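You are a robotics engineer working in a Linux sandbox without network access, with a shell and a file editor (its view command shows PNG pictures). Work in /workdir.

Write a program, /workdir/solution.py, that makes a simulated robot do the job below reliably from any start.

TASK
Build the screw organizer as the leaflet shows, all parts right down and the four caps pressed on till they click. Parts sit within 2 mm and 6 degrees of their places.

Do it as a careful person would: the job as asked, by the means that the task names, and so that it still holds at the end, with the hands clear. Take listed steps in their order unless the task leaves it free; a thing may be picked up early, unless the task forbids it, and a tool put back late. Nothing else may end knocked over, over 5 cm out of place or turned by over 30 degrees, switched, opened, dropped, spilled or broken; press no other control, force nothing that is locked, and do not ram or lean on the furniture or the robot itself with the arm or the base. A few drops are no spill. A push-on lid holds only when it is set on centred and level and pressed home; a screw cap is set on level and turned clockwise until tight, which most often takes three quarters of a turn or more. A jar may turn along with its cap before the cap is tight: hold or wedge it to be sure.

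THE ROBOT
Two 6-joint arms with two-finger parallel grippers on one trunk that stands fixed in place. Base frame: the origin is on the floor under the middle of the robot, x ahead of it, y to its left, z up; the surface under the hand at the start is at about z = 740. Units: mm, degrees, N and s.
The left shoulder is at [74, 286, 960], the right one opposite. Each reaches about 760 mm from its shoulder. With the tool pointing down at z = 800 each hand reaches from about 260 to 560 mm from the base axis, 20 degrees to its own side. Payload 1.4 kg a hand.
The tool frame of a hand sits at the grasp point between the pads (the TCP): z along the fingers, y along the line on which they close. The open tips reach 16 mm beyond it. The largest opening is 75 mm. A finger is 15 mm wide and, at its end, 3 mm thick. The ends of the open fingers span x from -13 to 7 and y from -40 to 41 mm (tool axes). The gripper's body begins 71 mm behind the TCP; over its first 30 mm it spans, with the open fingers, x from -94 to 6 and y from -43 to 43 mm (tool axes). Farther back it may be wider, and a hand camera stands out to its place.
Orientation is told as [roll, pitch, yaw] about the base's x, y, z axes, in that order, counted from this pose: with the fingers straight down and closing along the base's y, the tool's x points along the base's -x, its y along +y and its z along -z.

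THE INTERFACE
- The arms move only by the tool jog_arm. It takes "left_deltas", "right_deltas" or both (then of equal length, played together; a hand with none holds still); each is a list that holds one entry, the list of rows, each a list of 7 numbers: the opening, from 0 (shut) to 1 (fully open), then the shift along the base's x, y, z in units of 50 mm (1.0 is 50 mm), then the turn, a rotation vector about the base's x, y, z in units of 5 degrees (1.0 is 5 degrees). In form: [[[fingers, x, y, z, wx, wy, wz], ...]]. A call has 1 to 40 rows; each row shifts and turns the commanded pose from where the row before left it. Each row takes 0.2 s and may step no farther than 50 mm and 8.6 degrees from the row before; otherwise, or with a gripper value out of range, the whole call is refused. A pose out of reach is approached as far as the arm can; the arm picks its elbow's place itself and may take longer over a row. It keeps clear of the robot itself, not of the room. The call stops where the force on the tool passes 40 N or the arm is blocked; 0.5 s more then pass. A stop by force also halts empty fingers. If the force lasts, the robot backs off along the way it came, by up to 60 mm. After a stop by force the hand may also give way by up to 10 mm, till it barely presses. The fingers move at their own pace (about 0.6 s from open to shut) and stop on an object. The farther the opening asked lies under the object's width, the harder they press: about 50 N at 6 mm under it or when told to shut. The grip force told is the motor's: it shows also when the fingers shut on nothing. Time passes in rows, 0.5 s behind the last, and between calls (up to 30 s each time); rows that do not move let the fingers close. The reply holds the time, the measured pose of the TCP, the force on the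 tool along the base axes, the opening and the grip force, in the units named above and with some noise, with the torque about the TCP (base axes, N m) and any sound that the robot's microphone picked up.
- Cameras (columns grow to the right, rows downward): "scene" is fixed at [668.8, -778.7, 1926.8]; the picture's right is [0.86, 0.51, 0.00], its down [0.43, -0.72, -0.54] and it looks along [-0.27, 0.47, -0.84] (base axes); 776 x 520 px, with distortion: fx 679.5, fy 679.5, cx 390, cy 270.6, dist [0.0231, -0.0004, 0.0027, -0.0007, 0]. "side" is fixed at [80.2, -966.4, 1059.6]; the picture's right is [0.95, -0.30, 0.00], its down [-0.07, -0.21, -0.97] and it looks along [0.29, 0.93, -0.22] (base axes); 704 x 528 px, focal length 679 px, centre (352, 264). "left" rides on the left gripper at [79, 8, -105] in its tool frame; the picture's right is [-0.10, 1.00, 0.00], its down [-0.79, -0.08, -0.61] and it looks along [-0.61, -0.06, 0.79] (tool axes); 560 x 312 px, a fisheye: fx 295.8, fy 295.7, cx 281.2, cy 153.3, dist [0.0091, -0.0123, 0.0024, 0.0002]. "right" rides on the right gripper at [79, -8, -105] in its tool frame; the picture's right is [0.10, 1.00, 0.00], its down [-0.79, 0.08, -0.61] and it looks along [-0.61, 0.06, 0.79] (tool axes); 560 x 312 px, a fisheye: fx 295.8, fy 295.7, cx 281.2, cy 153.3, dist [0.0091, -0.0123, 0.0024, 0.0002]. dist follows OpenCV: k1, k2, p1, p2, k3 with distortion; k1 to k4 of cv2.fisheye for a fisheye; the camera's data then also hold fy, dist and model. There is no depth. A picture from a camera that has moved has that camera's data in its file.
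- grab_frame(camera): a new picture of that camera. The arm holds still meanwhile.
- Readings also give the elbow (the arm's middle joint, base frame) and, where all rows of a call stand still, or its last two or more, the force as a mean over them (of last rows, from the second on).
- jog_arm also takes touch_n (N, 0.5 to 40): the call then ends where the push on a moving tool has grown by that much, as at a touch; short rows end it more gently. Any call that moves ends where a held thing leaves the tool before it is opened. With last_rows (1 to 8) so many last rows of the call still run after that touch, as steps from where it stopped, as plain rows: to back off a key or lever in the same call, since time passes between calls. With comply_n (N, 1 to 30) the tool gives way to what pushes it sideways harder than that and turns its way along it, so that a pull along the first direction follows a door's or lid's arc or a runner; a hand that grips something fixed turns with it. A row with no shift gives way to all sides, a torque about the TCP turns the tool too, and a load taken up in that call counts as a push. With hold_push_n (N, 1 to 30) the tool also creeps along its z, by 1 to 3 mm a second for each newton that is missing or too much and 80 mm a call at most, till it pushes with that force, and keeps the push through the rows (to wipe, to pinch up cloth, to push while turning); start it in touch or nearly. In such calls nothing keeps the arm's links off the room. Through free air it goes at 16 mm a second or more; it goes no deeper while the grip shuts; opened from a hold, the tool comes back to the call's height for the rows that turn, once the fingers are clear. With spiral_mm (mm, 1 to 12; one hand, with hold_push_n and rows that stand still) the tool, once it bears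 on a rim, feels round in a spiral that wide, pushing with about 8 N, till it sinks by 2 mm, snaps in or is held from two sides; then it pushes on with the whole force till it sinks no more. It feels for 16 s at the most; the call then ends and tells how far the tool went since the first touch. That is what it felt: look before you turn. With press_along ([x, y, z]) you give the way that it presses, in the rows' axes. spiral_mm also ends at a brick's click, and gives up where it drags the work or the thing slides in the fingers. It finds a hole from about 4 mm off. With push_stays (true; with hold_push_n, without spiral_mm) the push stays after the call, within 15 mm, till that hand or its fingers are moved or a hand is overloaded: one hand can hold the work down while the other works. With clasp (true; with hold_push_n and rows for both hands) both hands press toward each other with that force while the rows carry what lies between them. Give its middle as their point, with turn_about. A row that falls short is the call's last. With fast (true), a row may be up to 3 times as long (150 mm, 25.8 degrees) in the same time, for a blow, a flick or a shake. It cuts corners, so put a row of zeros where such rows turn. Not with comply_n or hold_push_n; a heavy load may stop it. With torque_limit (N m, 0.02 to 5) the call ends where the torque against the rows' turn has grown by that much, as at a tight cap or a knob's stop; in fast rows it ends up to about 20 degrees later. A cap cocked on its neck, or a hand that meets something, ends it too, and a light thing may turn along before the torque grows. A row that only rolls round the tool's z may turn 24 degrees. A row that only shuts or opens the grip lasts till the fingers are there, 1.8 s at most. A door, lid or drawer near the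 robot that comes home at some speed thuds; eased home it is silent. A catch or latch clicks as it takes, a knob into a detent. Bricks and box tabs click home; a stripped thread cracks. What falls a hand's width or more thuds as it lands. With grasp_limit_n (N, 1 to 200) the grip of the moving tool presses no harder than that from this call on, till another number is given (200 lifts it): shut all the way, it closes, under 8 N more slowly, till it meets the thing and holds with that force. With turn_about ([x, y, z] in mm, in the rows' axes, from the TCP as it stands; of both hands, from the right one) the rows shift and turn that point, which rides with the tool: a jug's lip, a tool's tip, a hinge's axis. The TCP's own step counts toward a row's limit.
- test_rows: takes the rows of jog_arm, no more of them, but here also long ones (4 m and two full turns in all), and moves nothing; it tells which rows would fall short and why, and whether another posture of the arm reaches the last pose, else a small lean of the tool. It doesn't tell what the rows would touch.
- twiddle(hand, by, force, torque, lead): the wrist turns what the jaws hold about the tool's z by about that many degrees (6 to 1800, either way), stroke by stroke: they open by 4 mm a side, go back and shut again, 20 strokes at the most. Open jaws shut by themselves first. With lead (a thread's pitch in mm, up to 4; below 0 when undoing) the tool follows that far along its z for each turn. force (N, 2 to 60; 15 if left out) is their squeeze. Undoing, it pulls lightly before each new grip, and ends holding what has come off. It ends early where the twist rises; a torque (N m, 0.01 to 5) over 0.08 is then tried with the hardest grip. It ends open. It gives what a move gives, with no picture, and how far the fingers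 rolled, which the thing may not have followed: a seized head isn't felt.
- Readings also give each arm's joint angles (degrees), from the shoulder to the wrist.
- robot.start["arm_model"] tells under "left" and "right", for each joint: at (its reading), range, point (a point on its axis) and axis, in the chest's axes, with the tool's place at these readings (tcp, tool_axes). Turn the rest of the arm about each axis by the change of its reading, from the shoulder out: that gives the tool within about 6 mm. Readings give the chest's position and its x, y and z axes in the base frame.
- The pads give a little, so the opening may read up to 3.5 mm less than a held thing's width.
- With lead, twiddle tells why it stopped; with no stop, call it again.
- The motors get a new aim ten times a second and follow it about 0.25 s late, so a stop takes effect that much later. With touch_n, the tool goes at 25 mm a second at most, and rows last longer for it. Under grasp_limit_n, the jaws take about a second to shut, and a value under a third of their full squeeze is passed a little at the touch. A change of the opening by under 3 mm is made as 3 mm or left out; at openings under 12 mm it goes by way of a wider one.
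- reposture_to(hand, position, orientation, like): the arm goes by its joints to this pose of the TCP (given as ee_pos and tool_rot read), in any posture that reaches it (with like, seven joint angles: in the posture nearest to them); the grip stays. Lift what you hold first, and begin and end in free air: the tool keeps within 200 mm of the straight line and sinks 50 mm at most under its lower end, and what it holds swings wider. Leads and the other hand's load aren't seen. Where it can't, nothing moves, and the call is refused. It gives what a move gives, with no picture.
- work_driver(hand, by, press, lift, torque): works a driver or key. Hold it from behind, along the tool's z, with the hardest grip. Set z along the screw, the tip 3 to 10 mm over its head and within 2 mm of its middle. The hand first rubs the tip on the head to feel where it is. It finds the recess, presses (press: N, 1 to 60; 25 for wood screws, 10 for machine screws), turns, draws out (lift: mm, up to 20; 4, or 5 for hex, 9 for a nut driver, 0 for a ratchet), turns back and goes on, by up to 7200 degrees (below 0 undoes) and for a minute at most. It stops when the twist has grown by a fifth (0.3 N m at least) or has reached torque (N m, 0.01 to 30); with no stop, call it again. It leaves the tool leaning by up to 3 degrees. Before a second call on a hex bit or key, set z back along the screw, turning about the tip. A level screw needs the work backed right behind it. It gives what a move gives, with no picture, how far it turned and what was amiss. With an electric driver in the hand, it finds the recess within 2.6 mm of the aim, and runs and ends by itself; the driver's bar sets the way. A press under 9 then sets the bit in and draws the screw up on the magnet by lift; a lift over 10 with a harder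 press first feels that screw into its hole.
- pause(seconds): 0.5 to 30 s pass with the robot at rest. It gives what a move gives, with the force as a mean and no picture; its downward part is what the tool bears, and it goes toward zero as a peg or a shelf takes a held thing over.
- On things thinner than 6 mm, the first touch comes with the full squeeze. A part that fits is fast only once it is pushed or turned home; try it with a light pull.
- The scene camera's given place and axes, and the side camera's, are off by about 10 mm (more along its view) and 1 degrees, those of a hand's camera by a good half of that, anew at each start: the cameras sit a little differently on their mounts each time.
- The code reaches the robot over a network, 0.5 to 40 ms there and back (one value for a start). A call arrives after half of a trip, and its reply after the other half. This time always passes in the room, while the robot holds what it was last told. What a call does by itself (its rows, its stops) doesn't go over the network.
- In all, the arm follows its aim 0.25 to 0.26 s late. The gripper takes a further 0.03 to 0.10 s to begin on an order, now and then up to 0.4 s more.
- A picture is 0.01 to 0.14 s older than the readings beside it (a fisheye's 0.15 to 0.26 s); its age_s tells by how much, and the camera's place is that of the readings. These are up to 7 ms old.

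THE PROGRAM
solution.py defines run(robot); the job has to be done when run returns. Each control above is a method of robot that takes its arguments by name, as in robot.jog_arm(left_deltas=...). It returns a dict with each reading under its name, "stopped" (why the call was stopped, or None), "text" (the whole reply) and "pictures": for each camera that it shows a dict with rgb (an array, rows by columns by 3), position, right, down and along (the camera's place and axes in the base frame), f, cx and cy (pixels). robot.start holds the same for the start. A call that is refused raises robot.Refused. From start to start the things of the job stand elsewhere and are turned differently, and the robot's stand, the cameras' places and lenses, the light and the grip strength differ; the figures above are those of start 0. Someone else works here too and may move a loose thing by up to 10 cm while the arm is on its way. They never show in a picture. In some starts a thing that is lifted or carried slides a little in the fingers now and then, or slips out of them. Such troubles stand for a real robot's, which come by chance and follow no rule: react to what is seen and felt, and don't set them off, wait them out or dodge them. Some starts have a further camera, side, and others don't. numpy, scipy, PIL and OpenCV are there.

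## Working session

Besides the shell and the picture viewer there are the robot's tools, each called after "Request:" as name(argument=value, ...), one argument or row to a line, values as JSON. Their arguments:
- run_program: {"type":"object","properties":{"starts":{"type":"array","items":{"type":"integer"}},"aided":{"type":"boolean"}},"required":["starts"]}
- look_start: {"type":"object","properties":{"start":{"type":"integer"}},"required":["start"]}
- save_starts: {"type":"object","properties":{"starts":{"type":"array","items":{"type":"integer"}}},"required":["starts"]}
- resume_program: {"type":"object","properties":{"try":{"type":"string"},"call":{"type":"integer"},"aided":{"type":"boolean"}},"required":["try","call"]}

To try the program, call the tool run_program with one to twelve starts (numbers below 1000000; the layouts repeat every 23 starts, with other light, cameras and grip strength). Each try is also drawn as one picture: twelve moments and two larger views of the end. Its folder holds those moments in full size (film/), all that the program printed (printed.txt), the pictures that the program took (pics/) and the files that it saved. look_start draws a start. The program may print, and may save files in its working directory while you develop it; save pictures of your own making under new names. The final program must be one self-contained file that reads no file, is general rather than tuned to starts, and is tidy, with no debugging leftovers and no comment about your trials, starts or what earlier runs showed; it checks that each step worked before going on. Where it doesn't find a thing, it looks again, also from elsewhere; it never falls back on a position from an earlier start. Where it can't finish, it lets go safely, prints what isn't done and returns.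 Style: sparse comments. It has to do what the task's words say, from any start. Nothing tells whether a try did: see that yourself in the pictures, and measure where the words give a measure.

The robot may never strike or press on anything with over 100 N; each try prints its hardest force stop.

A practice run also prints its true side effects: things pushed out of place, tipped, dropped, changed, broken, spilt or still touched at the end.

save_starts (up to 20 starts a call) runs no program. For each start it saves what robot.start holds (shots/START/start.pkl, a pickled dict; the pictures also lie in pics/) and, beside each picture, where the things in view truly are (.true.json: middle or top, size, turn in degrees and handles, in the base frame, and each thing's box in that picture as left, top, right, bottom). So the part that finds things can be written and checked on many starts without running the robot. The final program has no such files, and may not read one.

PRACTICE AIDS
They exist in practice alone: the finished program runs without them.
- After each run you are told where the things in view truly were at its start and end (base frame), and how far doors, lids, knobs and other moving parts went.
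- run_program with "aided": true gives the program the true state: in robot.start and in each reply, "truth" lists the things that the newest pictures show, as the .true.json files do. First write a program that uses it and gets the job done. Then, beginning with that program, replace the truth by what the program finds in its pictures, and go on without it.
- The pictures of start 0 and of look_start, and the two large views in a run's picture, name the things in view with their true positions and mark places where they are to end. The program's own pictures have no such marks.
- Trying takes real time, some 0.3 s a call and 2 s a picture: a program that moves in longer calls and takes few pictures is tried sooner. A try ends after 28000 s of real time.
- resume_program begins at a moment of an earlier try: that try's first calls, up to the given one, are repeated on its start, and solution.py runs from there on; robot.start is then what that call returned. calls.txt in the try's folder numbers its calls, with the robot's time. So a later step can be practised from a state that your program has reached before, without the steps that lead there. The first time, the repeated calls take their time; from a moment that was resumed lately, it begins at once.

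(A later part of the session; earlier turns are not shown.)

```bash
cd /workdir && cat src/p_main.py src/g_room.py; cat t85.py t86.py
```

```text
# ---------------------------------------------------------------- the job

PATIENCE = 10


class Builder:
    def __init__(self, robot):
        self.scene = Scene(robot)
        self.mover = Mover(self.scene)
        self.looker, self.planner = Looker(self.scene, self.mover), Planner(self.scene, self.mover)
        self.handler = Handler(self.scene, self.mover)
        self.part = self.site = None

    def open_sites(self, kind):
        return [site for site in kind.sites if not any(part.site is site for part in self.scene.parts)]

    def carry(self, part, site):
        """Takes a part to a site, through as many hands as it needs. Gives pictures of it as it was let go."""
        for _ in range(5):
            holds, T = self.planner.holds(part, site)
            if not part.held:
                self.handler.pick(holds[0], part, T)
            elif len(holds) > 1:
                self.handler.hand_over(*holds[:2], self.planner.meetings(part.kind, *holds[:2], 6))
            else:
                return Insertion(self.handler, self.planner, holds[0].arm, site).run()
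        raise Trouble(f'the {part.kind.name} does not come to lie right in the hand')

    def locate(self, part, views):
        """Finds a part that was let go in or over its site. Gives how high its keys stand."""
        kind, site, others, views = part.kind, part.site, self.scene.bodies(part), list(views)
        rise = max(part.T[2, 3] - site[2, 3], 0)
        middle = shift(Z, -rise / 2) @ part.T
        for look in range(4):
            if look or not views:
                views += self.looker.close_up(part, views) or self.scene.shoot(*self.scene.mounts)
            home = refit(part.solid, site, kind.foot(site), kind.slack(site), views, others)
            free = refit(part.solid, middle, middle, spread((0.8, 0.8, 1 + rise / 2), 2), views, others, 2)
            fit = free if free.score > home.score + 0.06 * home.count else home
            note(' LOCATE', 'home', gap(home.T, site) / np.repeat([1, DEG], 3), 'q %.2f n %d s %.0f' % (home.quality, home.count, home.score),
                 'free', gap(free.T, site) / np.repeat([1, DEG], 3), 'q %.2f n %d s %.0f' % (free.quality, free.count, free.score))
            if fit.quality > 0.5 and fit.count > 50:
                break
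        off = move(fit.T, kind.keys) - move(site, kind.keys)
        if fit.quality < 0.4 or norm(off[:, :2]).max() > 6 or fit.T[2, 2] < 0.96:
            part.site, part.certain = None, False
            raise Trouble(f'the {kind.name} is not in its place')
        part.T, part.certain = fit.T, True
        return off[:, 2]

    def finish(self, part, views=()):
        """Checks a part that was let go in its site, and pushes it down until it is home."""
        snaps = part.kind is CAP
        for force in (22, 28, 32, None) if snaps else (5, 10, 18, None):
            if snaps and part.clicked:
                note(' FINAL', '[0]')
                part.T, part.home = part.site, True
                return
            rises = self.locate(part, views)
            if rises.max() < (1.5 if force is None else -np.inf if snaps else 1):
                note(' FINAL', gap(part.T, part.site) / np.repeat([1, DEG], 3))
                part.home = True
                return
            if force:
                along = np.clip((rises - rises.mean()) @ part.kind.keys[:, 0] / 8, -40, 40) * bool(part.kind.stock)
                spot = move(part.T, np.array([along, 0, part.solid.high[2]]))
                views = self.handler.push(*self.planner.poke(part, spot, rises.mean()), part, rises.mean(), force)
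        part.site = None
        raise Trouble(f'the {part.kind.name} does not go down')

    def next_job(self):
        """The part to work on and where it is to go, or None when all are home."""
        parts = self.scene.parts
        if self.part is not None and self.part.held:
            return self.part, self.site
        for part in parts:
            if part.site is not None and not part.home:
                return part, part.site
        for kind in ORDER:
            sites = self.open_sites(kind)
            if sites:
                cap = kind in (POST, LONG_DIVIDER) and self.planner.walled_in()
                if cap:
                    return cap, self.planner.free_hole(cap)
                loose = [part for part in parts if part.kind is kind and part.site is None and part.T is not None]
                if not loose:
                    raise Trouble(f'no {kind.name} is found')
                return self.planner.jobs(kind, loose, sites)[0]

    def step(self):
        """Deals with one more part; tells whether there was one."""
        self.scene.follow_kit()
        job = self.next_job()
        if job is None:
            return False
        part, site = self.part, self.site = job
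        views = self.carry(part, site) if part.site is None else []
        if any(site is hole for hole in CAP_HOLDER):
            self.locate(part, views)
            part.site = None
        else:
            self.finish(part, views)
        self.part = None
        return True

    def get_clear(self):
        """Notes what the hands have lost and raises them off the work."""
        for arm in self.scene.arms:
            if arm.part is not None:
                arm.rest()
                if arm.opening < arm.width - GIVE:
                    arm.part.held, arm.part.T, arm.part = False, None, None
        if all(arm.part is self.part is not None for arm in self.scene.arms):
            self.handler.open(self.scene.arms[0])
        for arm in self.scene.arms:
            if arm.part is not None:
                arm.part.held = True
            if self.mover.spare(arm, arm.q[None], NOBODY)[0] < 0:
                self.mover.leave(arm, upward(arm.tool))
            if arm.part is None and self.mover.spare(arm, arm.q[None])[0] < -15:
                arm.line(self.mover.clear(arm, arm.tool, -arm.tool[:3, 2], BACK_OFF))

    def take_stock(self):
        """Finds out where the kit and all loose parts are."""
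        scene = self.scene
        if not scene.mounts and not scene.find_kit():
            for arm in scene.arms:
                self.mover.park(arm)
            raise Trouble('the kit is not found')
        self.get_clear()
        scene.follow_kit()
        for part in scene.parts:
            if part.T is not None and not part.certain and not part.held and part.site is None:
                part.views = []
                self.looker.inspect(part)
        if any(part.T is None for part in scene.parts):
            self.looker.find_missing()
        for part in scene.parts:
            if part.T is not None and not part.held and part.site is None:
                self.planner.enrich(part)

    def build(self):
        troubles = collections.Counter()
        while max(troubles.values(), default=0) < PATIENCE:
            try:
                self.take_stock()
                while self.step():
                    pass
                return
            except (Trouble, self.scene.robot.Refused) as trouble:
                note('TROUBLE', trouble)
                print('Trying again:', trouble)
                troubles[sum(part.home for part in self.scene.parts)] += 1
                if self.part is not None:
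                    self.part.fails += 1

    def withdraw(self):
        """Sets down what is still held and takes both hands away."""
        for _ in range(4):
            try:
                self.get_clear()
                for arm in self.scene.arms:
                    if arm.part is not None:
                        self.handler.put_down(arm, self.planner.resting_place(arm))
                for arm in self.scene.arms:
                    self.mover.park(arm)
                return
            except (Trouble, self.scene.robot.Refused) as trouble:
                print('Withdrawing:', trouble)


def run(robot):
    builder = Builder(robot)
    builder.build()
    builder.withdraw()
    left = collections.Counter(part.kind.name for part in builder.scene.parts if not part.home)
    if left:
        print('Not in place:', ', '.join(f'{count} x {name}' for name, count in left.items()))
    else:
        print('The organizer is built.')


# ---------------------------------------------------------------- moving without touching anything

LEAFLET_X, BEAM_X, BEAM_TOP = 186, 168, 120
LEAST_BEND = 14.5 * DEG
HANDS_APART, LIMBS_APART = 32, 52
NOBODY = (np.full((1, 3), 1e4),) * 3


class Room:
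    """The height of all that stands on and round the table, on a millimetre grid, widened by several margins."""

    HALF = np.array([420, 600])

    def __init__(self, bodies, kit, slid):
        cells = np.ogrid[-self.HALF[0]:self.HALF[0] + 1, -self.HALF[1]:self.HALF[1] + 1]
        ahead, x, y = (np.float32(row[0] * cells[0] + row[1] * cells[1] + row[3]) for row in (kit[0], slid[0], slid[1]))
        leaflet = np.clip((x - LEAFLET_X) * 2, 0, 250) * (abs(y) < 250)
        height = np.float32(functools.reduce(np.maximum, [
            BEAM_TOP * (ahead < BEAM_X), leaflet, 2000 * (x > 395), 165 * (y > 475) * (x > -165), 70 * (y < -440)]))
        for body in bodies:
            for piece in body.solid.adds:
                corners = move(body.T, piece.corners)
                cells = np.clip(np.round(corners[:, :2] + self.HALF), 0, 2 * self.HALF).astype(np.int32)
                low, high = cells.min(0), cells.max(0) + 1
                patch = np.zeros(high - low, np.float32)
                cv2.fillConvexPoly(patch, cv2.convexHull((cells - low)[:, ::-1].copy()), float(corners[:, 2].max()))
                area = height[low[0]:high[0], low[1]:high[1]]
                np.maximum(area, patch, out=area)
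        self.maps = {r: cv2.dilate(height, cv2.getStructuringElement(cv2.MORPH_ELLIPSE if r < 6 else cv2.MORPH_RECT,
                                                                     (2 * r + 1,) * 2)) for r in (2, 5, 9, 18)}

    def above(self, points, margin):
        """How far the lowest of each set of points lies above what is within a margin of it."""
        cells = np.clip(points[..., :2] + self.HALF + 0.5, 0, 2 * self.HALF).astype(np.int32)
        return (points[..., 2] - self.maps[margin][cells[..., 0], cells[..., 1]]).min(-1)


class Mover:
    """Routes and viewpoints for the arms."""

    def __init__(self, scene):
        self.scene, self.rooms = scene, {}

    def room(self, *but):
        return self.room_of([b for b in self.scene.bodies(*but) if not getattr(b, 'held', False)])

    def room_of(self, bodies):
        key = np.round([b.T for b in bodies] + [self.scene.kit / 30], 1).tobytes()
        if key not in self.rooms:
            self.rooms = {**dict(list(self.rooms.items())[-2:]), key: Room(bodies, self.scene.kit, self.scene.slid)}
        return self.rooms[key]

    @staticmethod
    def cloud(arm, q):
        """Points on the fingers with what they hold, on the hand and on the arm."""
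        fingers, hand, limbs = arm.points(q, arm.gape)
        if arm.part is not None:
            fingers = np.concatenate([fingers, move(arm.model.tool(q) @ arm.grip, arm.part.solid.skin(8))], -2)
        return fingers, hand, limbs

    def spare(self, arm, q, others=None):
        """Millimetres to spare beyond the margins for free travel, at each posture. others: the other arm's cloud."""
        fingers, hand, limbs = self.cloud(arm, q)
        room = self.room()
        spare = np.min([room.above(fingers, 9) - 10, room.above(hand, 18) - 12, room.above(limbs, 18) - 15,
                        move(self.scene.kit, np.concatenate([fingers, hand], 1))[..., 0].min(1) - 130], 0)
        ok = spare > -20
        spare[ok] = np.minimum(spare[ok], between((fingers[ok, ::3], hand[ok], limbs[ok]),
                                                  others or self.cloud(arm.other, arm.other.q)))
        return spare

    def route(self, arm, goal):
        """Joint waypoints to a posture, or None."""
        def raised(q, mm):
            return arm.model.rough(shift(Z, mm) @ arm.model.tool(q), LEAST_BEND)

        def length(way):
            return norm(np.diff([arm.q, *way], axis=0) * [2, 2, 2, 1, 1, 0.6]).sum()

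        ends = np.minimum(self.spare(arm, np.array([arm.q, goal])), 0)
        ups = [[[]] + [[raised(q, mm)] for mm in (50, 110)] for q in (arm.q, goal)]
        middles = [[]] + [[np.r_[swing, parked(arm)[1:4], q[4:] * k]] for q in (arm.q, goal) for k in (0, 1)
                          for swing in (arm.q[0], goal[0], parked(arm)[0])]
        ways = [a + m + b + [goal] for a in ups[0] for b in ups[1] for m in middles]
        ways.sort(key=length)
        wild = (arm.q + goal) / 2 + RANDOM.normal(size=(80, 6)) * 30 * DEG
        ways += sorted([ups[0][1] * (k % 2) + [q] + ups[1][1] * (k % 2) + [goal] for k, q in enumerate(wild)], key=length)
        for way in ways:
            if len(way) > 1 and arm.chain.room(np.array(way[:-1])).min() < 2:
                continue
            path = interpolate([arm.q, *way], 1.5)
            gone = [np.r_[0, np.cumsum(abs(np.diff(p, axis=0)).max(1))] / DEG for p in (path, path[::-1])]
            least = np.minimum(np.where(gone[0] < 12, ends[0], 0), np.where(gone[1][::-1] < 12, ends[1], 0)) - 1.5
            if all((self.spare(arm, path[k::4]) > least[k::4]).all() for k in (1, 3, 0, 2) if k < len(path)):
                return way

    def go(self, arm, goal):
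        """Travels to a posture; the other arm makes way if it has to."""
        self.make_way(arm, goal[None])
        if not self.try_go(arm, goal):
            self.park(arm.other)
            if not self.try_go(arm, goal):
                raise Trouble(f'no free way for the {arm.hand} arm')

    def try_go(self, arm, goal):
        if abs(goal - arm.q).max() < 0.3 * DEG:
            return True
        way = self.route(arm, goal)
        if way is not None:
            arm.travel(way)
        return way is not None

    def park(self, arm):
        if abs(arm.q - parked(arm)).max() > 5 * DEG and not self.try_go(arm, parked(arm)):
            raise Trouble(f'no free way back for the {arm.hand} arm')

    def make_way(self, arm, q):
        """Parks the other arm if it is too near to some postures."""
        if between(self.cloud(arm, q), self.cloud(arm.other, arm.other.q)).min() < 0:
            self.park(arm.other)

    def step_aside(self, arm):
        """A short move that gains most room from the other arm."""
        q = arm.q + RANDOM.normal(size=(150, 6)) * 3 * DEG * np.linspace(0, 1, 150)[:, None]
        own = self.spare(arm, q, NOBODY)
        q = q[(own >= min(own[0], 0)) & (arm.chain.room(q) >= min(arm.chain.room(arm.q), 2))]
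        arm.travel([q[between(self.cloud(arm, q), self.cloud(arm.other, arm.other.q)).argmax()]])

    def clear(self, arm, T, way, least=15):
        """The nearest tool pose along a way from T from which the arm may travel freely."""
        q = arm.model.rough(shift(way, np.arange(least, least + 100, 5)) @ T, LEAST_BEND)
        count = max(np.cumprod(arm.chain.room(q) > 1).sum(), 1)
        return arm.model.tool(q[np.minimum(self.spare(arm, q[:count], NOBODY), 2).argmax()])

    def come(self, arm, T, way, least=15, beyond=0):
        """Travels to where a straight move to the tool pose T, or beyond it, can begin, and gives that pose."""
        start, end = self.clear(arm, T, way, least), shift(way, -beyond) @ T
        self.make_way(arm, arm.model.rough(nudge(end, np.outer(np.linspace(0, 1, 5), gap(start, end))), LEAST_BEND))
        self.go(arm, arm.model.solve(start))
        return start

    def approach(self, arm, T):
        """Travels to a tool pose close to the other hand, the last of the way along the fingers."""
        backs = T @ shift(Z, -np.arange(0, 100, 10))
        q = arm.model.rough(backs)
        count = max(np.cumprod(arm.chain.room(q) > 1).sum(), 1)
        k = np.minimum(self.spare(arm, q[:count]), 2).argmax()
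        if not self.try_go(arm, arm.model.solve(backs[k])):
            raise Trouble('no free way to the other hand')
        if k:
            arm.line(T)

    def leave(self, arm, way, least=15):
        return arm.line(self.clear(arm, arm.tool, way, least), 60)

    def vantages(self, arm, target, distances, elevations, cost, count, others=None):
        """Free postures from which the hand's camera looks at a point, cheapest first, with the camera's poses."""
        n = 6000
        up, around = RANDOM.uniform(*elevations, n) * DEG, RANDOM.uniform(0, 2 * np.pi, n)
        back = np.stack([np.cos(up) * np.cos(around), np.cos(up) * np.sin(around), np.sin(up)], 1)
        cameras = frame(RANDOM.normal(size=(n, 3)) - Z * 2 * np.cos(up)[:, None], -back,
                        target + back * RANDOM.uniform(*distances, (n, 1)))
        cameras = cameras @ pose(w=RANDOM.uniform((-19, -12, 0), (-11, 12, 0), (n, 3)) * DEG)
        q = arm.model.rough(cameras @ inv(arm.model.mount()))
        ok = arm.chain.room(q) > 6
        q, cameras = q[ok], cameras[ok]
        order = np.argsort(cost(q, cameras) + norm(q - arm.q) * 0.15)
        found = []
        for k in batches(order[:600], 40):
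            found += list(k[self.spare(arm, q[k], others) > 3])
            if len(found) >= count:
                break
        return q[found[:count]], cameras[found[:count]]


def distance(sets, others):
    """The least distance of each set of points from some others, up to 80 mm."""
    others = others.reshape(-1, 3)
    near = ((sets > others.min(0) - 80) & (sets < others.max(0) + 80)).all(-1)
    gaps = np.full(near.shape, 80.0)
    if near.any():
        gaps[near] = np.minimum(cKDTree(others).query(sets[near], distance_upper_bound=80)[0], 80)
    return gaps.min(-1)


def between(own, other):
    """Millimetres to spare between one arm's clouds and all of the other arm's."""
    hand, other_hand = np.concatenate(own[:2], -2), np.concatenate(other[:2], -2)
    return np.min([distance(hand, other_hand) - HANDS_APART, distance(own[2], other_hand) - LIMBS_APART,
                   distance(np.concatenate([hand, own[2]], -2), other[2]) - LIMBS_APART], 0)


def parked(arm):
    return np.array([arm.side * 22, 0, 92, 72, 0, 0]) * DEG
from t38 import *
import env
env.note=lambda *a:None; note=env.note
print([(k.name,len(k.grasps[0])) for k in ORDER]); g0=POST.grasps
for s in (4,6,7,10,19,22,17,12,15,16,20):
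  for dx in (-12,0,12):
    sc=world(s); POST.grasps=g0; t0=time.time()
    for a in sc.arms: a.model.kit=a.model.kit@shift(X,dx)
    pl=Planner(sc,Mover(sc)); out=''
    for p in sc.parts:
        if p.kind is POST: pl.enrich(p)
    for p in sc.parts:
        if p.kind is POST and abs(p.T[0,3])>115:
            pk=pl.picks(p,pl.mover.room(*[q for q in sc.parts if q.kind is POST])); r=min(pk.values(),key=lambda r:(r.cost+POST.grasps[2]).min()); k=(r.cost+POST.grasps[2]).argmin()
            if r.cost[k]>2: out+=' %s%s c%.1f w%.1f n%d yaw%d'%(p.T[:2,3].round(),'L'*bool(p.T[2,3]<30),r.cost[k],POST.grasps[2][k],(r.cost<NEVER).sum(),r.stances[k][1])
    print(s,dx,out,'%.0fs'%(time.time()-t0),flush=True)
from t38 import *
import env
env.note=lambda *a:None; note=env.note
pad = np.insert(grid(np.arange(-29, 7, 2), np.arange(-13, 16, 2)), 1, 0, 1); pad = pad[FINGER[1].holds(pad + 0.5 * Y)]
def margins(arm,room,tools,op):
    q=arm.model.rough(tools); free=np.minimum(arm.chain.room(q),arm.chain.room(arm.model.rough(shift(Z,20)@tools,LEAST_BEND))); m=np.minimum(free-2,0)*10-20; ok=free>2
    for k in batches(np.flatnonzero(ok),200):
        f,h,l=arm.points(q[k],np.full(len(k),op)); m[k]=np.min([room.above(f,2)-.5,room.above(h,5)-3,room.above(l,18)-13,(free[k]-2)*2],0)
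    return m
for s,x,y in ((22,154,174),(15,137,-55),(7,173,343),(7,133,263)):
  sc=world(s); p=min(sc.parts,key=lambda p:norm(p.T[:2,3]-[x,y])); room=Mover(sc).room(*[q for q in sc.parts if q.kind is POST]); print(s,p.T[:3,3],p.T[:3,2],p.info['yaw'])
  ax=X if abs(p.T[2,0])<.5 else Y; up=np.cross(ax,Z)
  for arm in sc.arms:
    for yawmax,rollmax in ((0,0),(20,0),(45,0),(0,15),(25,15),(45,25)):
        def make(v):
            G=frame(ax*np.sign(v[:,5:6]),np.cos(v[:,0:1])*Z+np.sin(v[:,0:1])*up,v[:,1:2]*Z+v[:,2:3]*up)
            area=np.min([POST.solid.holds(move(G,pad+sg*11.5*Y)).sum(1) for sg in SIGNS],0)*4
            return nudge(p.T@turn(Z,np.clip(v[:,4],-1,1)*rollmax),np.outer(np.clip(v[:,3],-1,1)*yawmax*DEG,[0,0,0,0,0,1]))@G,area
        def score(v):
            T,area=make(v); m=np.full(len(v),-500.); ok=area>=30; m[ok]=margins(arm,room,T[ok],40 if not yawmax else 60); return m
        sd=np.array([2,25,15,1,1,1]); v=RANDOM.normal(size=(3000,6))*sd; m=score(v)
        for z in np.geomspace(.3,.02,10):
            b=np.argsort(-m)[:20]; w=np.repeat(v[b],12,0)+RANDOM.normal(size=(240,6))*sd*z; v=np.vstack([v[b],w]); m=np.r_[m[b],score(w)]
        k=m.argmax(); T,area=make(v[k:k+1]); print('  ',arm.hand,yawmax,rollmax,'margin %.1f'%m[k],'dir',T[0,:3,2],'tcp',T[0,:3,3],'area',area,np.clip(v[k,3:5],-1,1),flush=True)
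        if m[k]<-30 and rollmax==0 and yawmax==45: break
```

```bash
cd /workdir && cat src/d_arm.py
```

```text
# ---------------------------------------------------------------- arm kinematics

SHOULDER, UPPER, FORE, KINK, WRIST = 20.0, 264.0, 252.2, 13.76 * DEG, 74.0
TCP_IN_WRIST = np.array([44.0, 0, 166.2])
FLIP = np.array([-1, 1, -1])
TABLE_HEIGHT = 740


class Chain:
    """Six joints: swing, shoulder, elbow, wrist pitch, wrist lean and tool roll (radians, robot's base frame)."""

    def __init__(self, model, chest, side):
        self.root = np.array([*np.add(model['point'][0], chest)[:2], model['point'][1][2] + chest[2]])
        self.sign, self.zero = np.array([side, 1, 1, 1, side, side]), np.array([0, 0, 0, 0, 90, 0])
        ends = (np.delete(np.array(model['range']), 2, 0).T - self.zero) * self.sign * DEG
        self.low, self.high = ends.min(0), ends.max(0)
        self.low[4], self.high[4] = -84 * DEG, 84 * DEG

    def links(self, q, stretch=np.zeros(6)):
        """Frames of the upper arm, the forearm, the wrist and the tool."""
        a, b, c, d, e, f = np.moveaxis(np.asarray(q) / DEG, -1, 0)
        upper = pose(self.root) @ turn(Z, a) @ shift(X, SHOULDER + stretch[..., 0]) @ turn(Y, b)
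        fore = upper @ shift(Z, UPPER + stretch[..., 1]) @ turn(Y, c - KINK / DEG)
        wrist = fore @ shift(Z, FORE + stretch[..., 2]) @ turn(Y, d + KINK / DEG) @ pose(WRIST * Z + stretch[..., 3:])
        return upper, fore, wrist, wrist @ turn(X, e) @ turn(Z, f) @ pose(TCP_IN_WRIST)

    def tool(self, q):
        return self.links(q)[3]

    def solve(self, T, least_bend=0):
        """Joint angles for tool poses; one that needs a straighter elbow is drawn in toward the shoulder."""
        R = T[..., :3, :3]
        w = T[..., :3, 3] - R @ TCP_IN_WRIST - self.root
        swing = np.arctan2(w[..., 1], w[..., 0])
        c, s = np.cos(swing)[..., None], np.sin(swing)[..., None]
        out, across, up = c * R[..., 0, :] + s * R[..., 1, :], c * R[..., 1, :] - s * R[..., 0, :], R[..., 2, :]
        pitch = np.arctan2(out[..., 2], up[..., 2]) % (2 * np.pi)
        r, z = norm(w[..., :2]) - SHOULDER - WRIST * np.sin(pitch), w[..., 2] - WRIST * np.cos(pitch)
        bend = np.arccos(np.clip((r * r + z * z - UPPER ** 2 - FORE ** 2) / (2 * UPPER * FORE), -1, np.cos(least_bend)))
        shoulder = np.arctan2(r, z) - np.arctan2(FORE * np.sin(bend), UPPER + FORE * np.cos(bend))
        return np.stack([swing, shoulder, bend + KINK, pitch - shoulder - bend - KINK,
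                         -np.arcsin(np.clip(across[..., 2], -1, 1)), np.arctan2(across[..., 0], across[..., 1])], -1)

    def room(self, q):
        """Degrees left to the nearest joint limit or to a nearly straight elbow."""
        return np.minimum(np.minimum(q - self.low, self.high - q).min(-1), (q[..., 2] - KINK - 10 * DEG) / 2) / DEG

    @staticmethod
    def load(q):
        """About what gravity puts on each joint, in N m."""
        pitch = q[..., 1:4].sum(-1)
        wrist = np.sin(pitch) * (1.05 + 0.71 * np.cos(q[..., 4]))
        elbow = wrist + 5.7 * np.sin(q[..., 1] + q[..., 2] - KINK)
        none = np.zeros_like(pitch)
        return np.stack([none, elbow + 9.45 * np.sin(q[..., 1]), elbow, wrist, 0.71 * np.sin(q[..., 4]) * np.cos(pitch), none], -1)


def told_pose(place, angles):
    T = pose(place)
    T[:3, :3] = Rotation.from_euler('xyz', angles, degrees=True).as_matrix() * FLIP
    return T


def read_pose(reply, hand):
    return told_pose(reply[hand + '_ee_pos'], reply[hand + '_tool_rot'])


class Calibration:
    """A Kalman filter for all that sets the true arm off from its readings, fed by its own camera.

    The rows of x: the stand, joint zeros, sag, play taken up by gravity, link lengths, the camera's mount,
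    and joint errors that hold only near the present posture.
    """

    def __init__(self, chain, mount):
        self.chain, self.nominal_mount = chain, mount
        self.kit = pose([450, 0, TABLE_HEIGHT])
        lengths, angles = np.ones(6), np.full(6, DEG)
        both = np.r_[lengths[:3], angles[:3]]
        self.x = np.array([both * [0, 0, 0, 0, -.6, 0], 0 * angles, angles * [0, .055, .025, .08, .02, 0],
                           angles * [0, 0, 0, .16, .14, 0], 0 * lengths, 0 * both, 0 * angles])
        self.sd = np.array([both * [20, 20, 3, .4, .6, 1.2], angles * [.01, .7, .7, 2.2, 2.2, 2.6],
                            angles * [0, .03, .03, .08, .06, 0], angles * [0, 0, 0, .08, .08, 0], lengths,
                            both * [6, 6, 7, .6, .6, .7], angles * [.04, .03, .03, .08, .1, .06]])
        self.P = np.diag(self.sd.ravel() ** 2)

    def _offsets(self, q, x):
        load = self.chain.load(q)
        return x[..., 1, :] + x[..., 2, :] * load + x[..., 3, :] * np.tanh(5 * load) + x[..., 6, :]

    def _stand(self, x):
        root = pose(self.chain.root)
        return inv(self.kit) @ nudge(root, x[..., 0, :]) @ inv(root)

    @property
    def stand(self):
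        return self._stand(self.x)

    def links(self, q, x=None):
        x = self.x if x is None else x
        stand = self._stand(x)
        return [stand @ T for T in self.chain.links(q + self._offsets(q, x), x[..., 4, :])]

    def tool(self, q):
        return self.links(q)[3]

    def mount(self, x=None):
        return nudge(self.nominal_mount, (self.x if x is None else x)[..., 5, :])

    def rough(self, T, least_bend=0):
        """Joint angles for tool poses, good to a millimetre or two."""
        q = self.chain.solve(inv(self.stand) @ T, least_bend)
        return q - self._offsets(q, self.x)

    def solve(self, T):
        aim, q = T, self.rough(T)
        for _ in range(3):
            aim = nudge(aim, gap(T, self.tool(q)))
            q = self.rough(aim)
        return q

    def predict(self, measure):
        """A pose as a function of the state: its value, covariance and Jacobian."""
        steps = np.maximum(self.sd.ravel(), 1e-6) * 1e-3
        poses = measure(self.x + np.vstack([0 * steps, np.diag(steps)]).reshape(-1, *self.x.shape))
        J = (gap(poses[1:], poses[0]) / steps[:, None]).T
        cov = J @ self.P @ J.T
        return poses[0], cov + np.diag(np.diag(cov)) * 0.05 ** 2 + spread(0.12, 0.02), J

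    def update(self, T, cov, J, fit):
        pull = np.linalg.inv(cov)
        gain = self.P @ J.T @ pull
        self.x = self.x + (gain @ gap(fit.T, T)).reshape(self.x.shape)
        self.P = self.P - gain @ (cov - fit.cov) @ gain.T
        self.P = (self.P + self.P.T) / 2

    def slide(self, offset):
        self.kit = self.kit @ offset
        self.P = self.P + np.diag((self.sd * np.r_[0.1, [0.02] * 5, 1][:, None]).ravel() ** 2)

    def drift(self, travel):
        keep = np.ones_like(self.x)
        keep[6] = 0.9 * np.exp(-abs(travel) / (8 * DEG))
        self.x = self.x * keep
        keep = keep.ravel()
        self.P = self.P * np.outer(keep, keep) + np.diag((1 - keep ** 2 + 0.002 ** 2) * self.sd.ravel() ** 2)


# ---------------------------------------------------------------- driving one arm

PLAY = np.array([.18, .07, .035, .05, .1, .08]) * DEG
FRICTION = np.array([.38, .2, .15, .62, .66, .75]) * DEG
FRICTION_PER_LOAD = np.array([0, .125, .125, .2, .65, 0]) * DEG
BIAS_PER_LOAD = np.array([0, -.022, -.03, -.04, -.43, 0]) * DEG
LAG = np.array([.06, .06, .06, .18, .14, .14])
PULSE_START = np.array([.24, .72, .7, .48, .42, .38]) * DEG
PULSE_YIELD = np.array([.54, .67, .85, .51, .5, .49])
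PULSE_SCATTER = np.array([.08, .17, .25, .14, .08, .08]) * DEG
STIFFNESS = np.array([80, 80, 80, 10, 10, 10])
SHOULDER_JOINT = np.eye(6)[1]
ROW_S, ROW_MM, ROW_DEG = 0.2, 48, 8.3
ROW_UNIT, ROW_GRAIN = np.repeat([50, 5 * DEG], 3), np.repeat([0.1, 0.01 * DEG], 3)


class Arm:
    """Joint-space control through jog_arm.

    read is what the motors tell, q the links' angles behind the play, and aim what was commanded. To move a
    joint, its aim is set past its friction; at rest the aim lies where friction holds the joint fast.
    """

    def __init__(self, robot, hand):
        start = robot.start
        self.robot, self.hand, self.side = robot, hand, 1 if hand == 'left' else -1
        self.chain = Chain(start['arm_model'][hand], start['chest position'], -self.side)
        self.lens = View(start['pictures'][hand])
        self.model = Calibration(self.chain, inv(read_pose(start, hand)) @ self.lens.told)
        self.read = self._motors(start)
        self.q, self.aim, self.command = self.read.copy(), self.read.copy(), None
        self.bias, self.friction = self.unhindered = np.zeros(6), FRICTION
        self.opening = self.asked = min(start[hand + '_opening'], FULL_OPEN)
        self.part = self.grip = self.planned = self.width = self.other = None
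        self.clicks = self.misses = 0
        self.anchored = False

    @property
    def tool(self):
        return self.model.tool(self.q)

    @property
    def gape(self):
        return max(self.opening, self.asked)

    def bodies(self, q=None):
        links = self.model.links(self.q if q is None else q)
        return gripper(links[3], self.opening, FINGER_SEEN) + [Body(s, T) for s, T in zip(LINKS, links)]

    def points(self, q, opening):
        """Points on the fingers, on the rest of the hand with the wrist, and on the arm, at postures q."""
        upper, fore, wrist, tool = self.model.links(q)
        return (move(tool, finger_points(opening)),
                np.concatenate([move(tool, PALM.skin(12)), move(wrist, LINKS[2].skin(24))], -2),
                np.concatenate([move(upper, LINKS[0].skin(36)), move(fore, LINKS[1].skin(36))], -2))

    def _motors(self, reply):
        """The motors' angles that agree best with the rounded pose and joint readings."""
        T = read_pose(reply, self.hand)
        q = self.chain.solve(T)
        joints = (np.delete(reply[self.hand + '_joint angles'], 2) - self.chain.zero) * self.chain.sign * DEG
        J = slopes(lambda q: gap(self.chain.tool(q), T) / np.repeat([1, DEG], 3), q) * DEG
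        return q + np.linalg.solve(J.T @ J + np.eye(6), np.clip(joints - q, -0.3 * DEG, 0.3 * DEG))

    def take(self, read, path=()):
        """Takes a new reading, reached by way of the given motor angles."""
        before = self.q
        for row in [*path, read]:
            self.q = np.clip(self.q, row - PLAY, row + PLAY)
        self.read = read
        if len(path):
            self.model.drift(self.q - before)
        if self.part is not None:
            self.part.T = self.tool @ self.grip

    def _lead(self, q, way):
        """How far the aim lies from the motors' angles q while they move that way, or rest (way 0)."""
        load = self.chain.load(q)
        return self.bias + BIAS_PER_LOAD * load + way * (self.friction + FRICTION_PER_LOAD * abs(load))

    def _learn(self, missing, way):
        missing = np.clip(missing, -0.6 * DEG, 0.6 * DEG)
        self.bias = np.clip(self.bias + 0.1 * missing, -0.6 * DEG, 0.6 * DEG)
        self.friction = np.clip(self.friction + 0.08 * missing * way, FRICTION - 0.3 * DEG, FRICTION + 0.4 * DEG)

    def _row(self, T):
        """The row to a commanded pose, rounded as the robot rounds it, so that no error adds up."""
        step = np.round(gap(T, self.command) / ROW_GRAIN) * ROW_GRAIN
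        self.command = nudge(self.command, step)
        return [float(self.asked / FULL_OPEN), *(step / ROW_UNIT).tolist()]

    def _anchor(self):
        """Sets the robot's commanded pose to where the arm is, as rows tell only changes of it."""
        T = self.chain.tool(self.read)
        place, angles = T[:3, 3].round(1), Rotation.from_matrix(T[:3, :3] * FLIP).as_euler('xyz', degrees=True).round(1)
        self.aim, self.command = self.read, told_pose(place, angles)
        try:
            self.robot.reposture_to(hand=self.hand, position=place.tolist(), orientation=angles.tolist())
            self.anchored = True
        except self.robot.Refused as refusal:
            note('ANCHOR', refusal)

    def send(self, aims):
        """Commands a list of joint aims, one to a row, splitting rows that are too long. Gives the new reading."""
        if not self.anchored:
            self._anchor()
        rows, last = [], self.aim
        for aim in np.clip(aims, self.chain.low + 0.01, self.chain.high - 0.01):
            mm, degrees = apart(self.chain.tool(aim), self.chain.tool(last))
            n = int(max(mm / ROW_MM, degrees / ROW_DEG)) + 1
            rows += list(last + np.outer(np.arange(1, n + 1) / n, aim - last))
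            last = aim
        for batch in batches(np.array(rows), 40):
            deltas = [[self._row(T) for T in self.chain.tool(batch)]]
            self.anchored = False
            reply = self.robot.jog_arm(**{self.hand + '_deltas': deltas})
            self.aim = batch[-1]
            self.clicks += 'snap' in reply['text'] or 'click' in reply['text']
            for arm in (self, self.other):
                arm.opening = reply[arm.hand + '_opening']
            self.other.take(self.other._motors(reply))
            self.force = np.array(reply.get(self.hand + '_mean force', reply[self.hand + '_ft_force']))
            extra = [l for l in reply['text'].split('\n') if not l.startswith(('left_', 'right_', 'chest', 'time_s')) and 'joints allow' not in l]
            if extra: note('TEXT', self.hand, extra)
            if reply['stopped'] or 'short by' in reply['text']:
                self.aim = self._motors(reply)
                self.take(self.aim, [self.aim])
                raise Stopped(f'the {self.hand} arm was stopped: {reply["stopped"] or "out of reach"}')
            self.anchored = True
        return self._motors(reply)

    def follow(self, path, free=True):
        """Moves the links along joint angles, one to a row. Unless free, the tool may meet something."""
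        path = np.where(abs(np.asarray(path) - self.q).max(0) < 0.1 * DEG, self.q, path)
        steps = np.diff(np.vstack([self.q, path]), axis=0)
        ways = np.array(list(itertools.accumulate(np.sign(steps.round(7)), lambda old, new: np.where(new, new, old))))
        motors = np.where(ways, path + ways * PLAY, self.read)
        aims = motors + self._lead(path, ways) + LAG / ROW_S * np.vstack([steps[1:] + steps[:-1], 0 * steps[:1]]) / 2
        far = (abs(motors - self.read).max(0) > 0.6 * DEG) & free
        read = self.send([*aims, aims[-1], aims[-1]] + [motors[-1] + self._lead(path[-1], 0)] * free)
        self._learn(far * (motors[-1] - read), ways[-1])
        self.take(read, np.where(far, motors + read - motors[-1], read))

    def travel(self, waypoints):
        """A smooth move through joint waypoints."""
        dense = interpolate([self.q, *waypoints], 1.0)
        tool = self.chain.tool(dense)
        mm, degrees = apart(tool[1:], tool[:-1])
        rows = np.r_[0, np.cumsum(np.max([mm / 40, degrees / 7.5, abs(np.diff(dense, axis=0)).max(1) / (9 * DEG)], 0))]
        self.bias, self.friction = self.unhindered
        self.follow(resample(dense, rows, ease(int(rows[-1] + 2.5)) * rows[-1]))
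        note('    travel', self.hand, (self.q - dense[-1]) / DEG, self.bias / DEG, (self.friction - FRICTION) / DEG)
        if abs(self.q - dense[-1]).max() > 3 * DEG:
            raise Trouble(f'the {self.hand} arm was held up')
        self.unhindered = self.bias, self.friction

    def line(self, T, speed=50, free=True):
        """A straight move of the tool to the pose T; tells whether it got there."""
        d = gap(T, self.tool)
        n = int(max(norm(d[:3]) / speed, norm(d[3:]) / DEG / 15) / ROW_S + 2.5)
        self.bias, self.friction = self.unhindered
        self.follow(self.model.solve(nudge(self.tool, np.outer(ease(n), d))), free)
        if free: note('    line', self.hand, gap(self.tool, T)[:3])
        return apart(self.tool, T)[0] < 9

    def pulse(self, step):
        """A small step of some joints, by a short push past their friction."""
        way, before = np.sign(step), self.read
        wanted = np.where(way, self.q + step + way * PLAY - before, 0)
        push = before + self._lead(before, way) + way * PULSE_START + wanted / PULSE_YIELD
        read = self.send([push, before + wanted + self._lead(before, 0)])
        stuck = (read - before) * way < 0.03 * DEG
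        self._learn(abs(way) * (wanted + before - read) / PULSE_YIELD + stuck * way * 0.15 * DEG, way)
        self.take(read, [read])

    def trim(self, errors, tries=8):
        """Small steps of as few joints as will do, until all errors(tool pose) are under 1."""
        for _ in range(tries):
            error = errors(self.tool)
            if abs(error).max() < 1:
                return True
            A, options = slopes(lambda q: errors(self.model.tool(q)), self.q), []
            for use in grid(*[(0, 1)] * 6)[1:]:
                step = -np.linalg.solve((A * use).T @ (A * use) + np.eye(6) / DEG ** 2, (A * use).T @ error)
                scatter = norm(A.T) * use * (PULSE_SCATTER + 0.2 * abs(step))
                options.append((norm(A @ step + error) ** 2 + scatter @ scatter, step))
            step = min(options, key=lambda option: option[0])[1]
            if abs(step).max() > 0.9 * DEG:
                self.follow(self.q + np.outer(ease(3), step))
            else:
                self.pulse(step)
            note('   trim', error, step / DEG)
        return abs(errors(self.tool)).max() < 1

    def reach(self, T, speed=50, within=1.0):
        """A straight move that ends within so many millimetres and degrees."""
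        def errors(tool):
            return gap(tool, T) / np.repeat([within, within * DEG], 3)

        arrived = apart(self.tool, T)[0] < 4 or self.line(T, speed)
        if not arrived or not self.trim(errors, 4) and apart(self.tool, T)[0] > within + 3:
            raise Trouble(f'the {self.hand} hand has met something')

    def dip(self, angle, free):
        """Lowers or raises the tool by the shoulder alone, while friction holds all other joints still."""
        self.follow(self.q + np.outer(ease(5), angle * SHOULDER_JOINT), free)

    def press(self, force, point, rows=3):
        """Pushes with a force through a point, by setting the aim as far off as the joints' springs need."""
        local = move(inv(self.tool), point)
        give = slopes(lambda q: move(self.model.tool(q), local[None])[:, 0], self.q).T @ force / 1000 / STIFFNESS
        aim = self.read + give + self._lead(self.read, np.clip(give / (0.5 * DEG), -1, 1))
        self.take(self.send([*(self.aim + np.outer(np.arange(1, rows + 1) / rows, aim - self.aim)), aim, aim]))

    def rest(self, rows=1):
        aim = self.read + self._lead(self.read, 0)
        self.take(self.send(self.aim + np.outer(np.arange(1, rows + 1) / rows, aim - self.aim)))

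    def set_fingers(self, opening):
        self.asked = float(np.clip(opening, 0, FULL_OPEN))
        self.take(self.send([self.aim] * 2))


def slopes(function, q):
    values = function(q + np.vstack([np.zeros(6), np.eye(6) * 1e-4]))
    return (values[1:] - values[0]).T / 1e-4


def ease(n):
    """Fractions of a move at the ends of n rows, slow at the start and slower at the end."""
    speed = np.minimum(np.minimum((np.arange(n) + 1) / 2, (np.arange(n, 0, -1) - 0.4) / 2.6), 1)
    return np.cumsum(speed) / speed.sum()


def resample(path, marks, at):
    return np.stack([np.interp(at, marks, column) for column in np.transpose(path)], 1)


def interpolate(waypoints, degrees):
    lengths = abs(np.diff(waypoints, axis=0)).max(1) / DEG + 1e-6
    marks = np.r_[0, np.cumsum(lengths)]
    return resample(waypoints, marks, np.union1d(np.arange(0, marks[-1], degrees), marks))
```

```bash
cd /workdir && cat t38.py t41.py; cat dev/full.py; cat edit.py; cat summ.py
```

```text
from env import *
def world(s):
    sc=Scene(Fake(load(s))); K=kitT(s)
    for a in sc.arms: a.model.kit=K; a.model.x[0]=0
    t=truth(s); posts=[p for p in sc.parts if p.kind is POST]; caps=[p for p in sc.parts if p.kind is CAP]
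    for o in t:
        c=np.array(o['centre'])-K[:3,3]; yaw=o['yaw']
        if 'corner post' in o['name']:
            p=posts.pop(); p.T=pose(c)@turn(Z,yaw)@(np.eye(4) if c[2]>30 else turn(X,90*(1 if c[1]%2<1 else -1))@turn(Z,90*RANDOM.integers(4))); p.info=o
        if 'cap' in o['name']:
            p=caps.pop(); p.info=o
            p.T=pose(c)@turn(Z,yaw)@turn(Y,o['tilt'])@shift(Z,3)
            p.T=shift(Z,max(0,-lowest(CAP.solid,p.T)))@p.T
    sc.parts=[p for p in sc.parts if p.T is not None]
    return sc
if __name__=='__main__':
  for s in (map(int,sys.argv[1:]) if sys.argv[1:] else range(23)):
    sc=world(s); mv=Mover(sc); out=[]; t0=time.time()
    for kind in ORDER:
        parts=[p for p in sc.parts if p.kind is kind]; gc=kind.grasps[2]
        pick={(a,p):Reach(a,kind,p.T,mv.room(p),20,7).cost for a in sc.arms for p in parts}
        place={(a,k):Reach(a,kind,S,mv.room(*parts),kind.entry+8,4).cost for a in sc.arms for k,S in enumerate(kind.sites)}
        D=np.array([[min((pick[a,p]+place[a,k]+gc).min() for a in sc.arms) for k in range(len(kind.sites))] for p in parts])
        best=min(itertools.permutations(range(len(kind.sites)),len(parts)),key=lambda pm:sum(min(D[i,k],50) for i,k in enumerate(pm)))
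        txt=''
        for i,k in enumerate(best):
            p=parts[i]; f=lambda tab,x:''.join(a.hand[0] for a in sc.arms if tab[a,x].min()<NEVER) or '-'
            txt+=' %.1f'%D[i,k] if D[i,k]<NEVER else ' [%s>%s %s]'%(f(pick,p),f(place,k),getattr(p,'info',{}).get('tilt',''))
        for i,k in enumerate(best): parts[i].T=kind.sites[k]
        out.append(txt)
    print(s,kitc(s).astype(int),' |'.join(out),flush=True)
from t38 import *
for s in (map(int,sys.argv[1:]) if sys.argv[1:] else range(23)):
    sc=world(s); b=Builder(Fake(load(s))); b.scene=sc; mv=b.mover=Mover(sc); pl=b.planner=Planner(sc,mv); t0=time.time(); out=''; last=None
    log=[]; note=lambda *a:log.append(a)
    import __main__,env; env.note=note
    while True:
        try: job=b.next_job()
        except Trouble as e: out+=' ?'; break
        if job is None: break
        part,site=job; out+=' |'*(part.kind is not last); last=part.kind
        try:
            holds,T=pl.holds(part,site); out+=' '+''.join(h.arm.hand[0] for h in holds)+'%.0f'%float(log[-1][2])
            lean=apart(inv(part.T)@T,part.kind.twins)[1].min(); out+='/%d'%round(lean)*bool(lean>1)
        except Trouble as e: out+=' X%s'%part.T[:2,3].round()
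        part.T=site
        if any(site is h for h in CAP_HOLDER): out+='H'
        else: part.site=site; part.home=True
    print(s,out,'%.0fs'%(time.time()-t0),flush=True)
import os, traceback
def save_state(b, robot, name):
    sc=b.scene
    def site(s,kind):
        return None if s is None else [k for k,t in enumerate(kind.sites+CAP_HOLDER) if t is s][0]
    st=dict(parts=[(p.T,site(p.site,p.kind),p.held,p.fails,p.certain,p.home,p.clicked) for p in sc.parts],mounts=sc.mounts,slid=sc.slid,start=robot.start,
            job=None if b.part is None else (sc.parts.index(b.part),site(b.site,b.part.kind)),
            arms=[(dict(x=a.model.x,P=a.model.P,kit=a.model.kit),{k:v for k,v in vars(a).items() if k not in('robot','chain','lens','model','part','other')},
                   None if a.part is None else sc.parts.index(a.part)) for a in sc.arms], n=robot.n)
    pickle.dump(st,open(name,'wb'))
def load_state(b, st):
    sc=b.scene; sc.mounts=st['mounts']; sc.slid=st['slid']
    for p,(T,k,p.held,p.fails,p.certain,p.home,p.clicked) in zip(sc.parts,st['parts']):
        p.T=T; p.site=None if k is None else (p.kind.sites+CAP_HOLDER)[k]
    if st['job']: b.part=sc.parts[st['job'][0]]; b.site=(b.part.kind.sites+CAP_HOLDER)[st['job'][1]]
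    for a,(m,d,k) in zip(sc.arms,st['arms']):
        vars(a.model).update(m); vars(a).update(d); a.part=None if k is None else sc.parts[k]
def run(robot):
    robot=Logged(robot); st=None
    if RESUME:
        st=pickle.load(open(RESUME,'rb')); robot.start=st['start']; robot.n=st['n']
    b=Builder(robot); t0=_time.time(); robot.deadline=t0+60*MINUTES
    seq=PLANS.get(int(os.getcwd().split('start')[-1].split('_')[0])) if 'start' in os.getcwd() else globals().get('SEQ')
    if seq:
        full=b.open_sites; seq=[(ORDER['plxwsc'.index(g[0])],[int(c) for c in g[1:]]) for g in seq.split()]
        def staged(kind):
            for k,idx in seq:
                left=[s for s in full(k) if any(s is k.sites[i] for i in idx)]
                if left: return left if k is kind else []
            return []
        b.open_sites=staged
    def mark(word):
        save_state(b,robot,'state%d.pkl'%robot.n)
        note('===',word,sum(p.home for p in b.scene.parts),'call',robot.n,'t',getattr(robot,'t',0),'real %.0f cpu %.0f'%(_time.time()-t0,_time.process_time()))
    step=b.step
    def logged_step():
        mark('step'); return step()
    b.step=logged_step
    try:
        if st: load_state(b,st)
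        b.build(); b.withdraw()
    except TimeUp: note('time is up')
    except Exception: note(traceback.format_exc()); print(traceback.format_exc()[-300:])
    finally:
        mark('end'); print('home',sum(p.home for p in b.scene.parts)); robot.dump()
def sub(name,old,new,count=1):
    p='/workdir/src/'+name+'.py'; s=open(p).read()
    assert s.count(old)>=1,(name,old[:70],'missing'); assert count!=1 or s.count(old)==1,(name,old[:70],s.count(old))
    open(p,'w').write(s.replace(old,new))
def between(name,a,b,new):
    p='/workdir/src/'+name+'.py'; s=open(p).read()
    assert s.count(a)==1,(name,a,s.count(a)); i=s.index(a); j=s.index(b,i+len(a)) if b else len(s)
    open(p,'w').write(s[:i]+new+s[j:])
import sys,re,glob
for d in sorted(glob.glob('runs/%s*'%sys.argv[1])):
    L=open(d+'/dev.txt').read().split('\n'); print('##',d)
    steps=[]; cur=None
    for l in L:
        if l.startswith('==='): cur=[l]; steps.append(cur)
        elif cur: cur.append(l)
    for st in steps:
        h=st[0].split(); txt='\n'.join(st)
        kind=re.findall(r'^holds (\D+)[-\d.]+ (.*)',txt,re.M)
        arms=''.join(a[0] for a in re.findall(r"'(left|right)'",kind[0][1])) if kind else ''
        dips=' '.join('%s:%s'%(r,s) for r,s in re.findall(r'DIP \D+(\d) \d felt \S+ seen (\S+)',txt))
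        pr=' '.join('%s>%s%s'%(f,s,'!' if c=='True' else '') for f,s,c in re.findall(r'PRESS (\d+) felt \S+ seen (\S+) \[.*\] (\w+)',txt))
        fin=' '.join(re.findall(r'FINAL \[(.*)\]',txt)); fin=' '.join('%.1f'%float(x) for x in fin.split())
        tr='; '.join(re.findall(r'TROUBLE (.*)',txt)+re.findall(r'^\S*(?:Error|Trouble).*',txt,re.M))
        short=len(sys.argv)>2 and not tr and dips.count(':')<5 and h[1]!='end'
        if not short: print(h[2],'c'+h[4],'t%.0f'%float(h[6]),'r'+h[8],(kind[0][0].strip() if kind else ''),arms,'T%d'%txt.count('  trim'),'D',dips,'P',pr,'F',fin,tr[:150])
```

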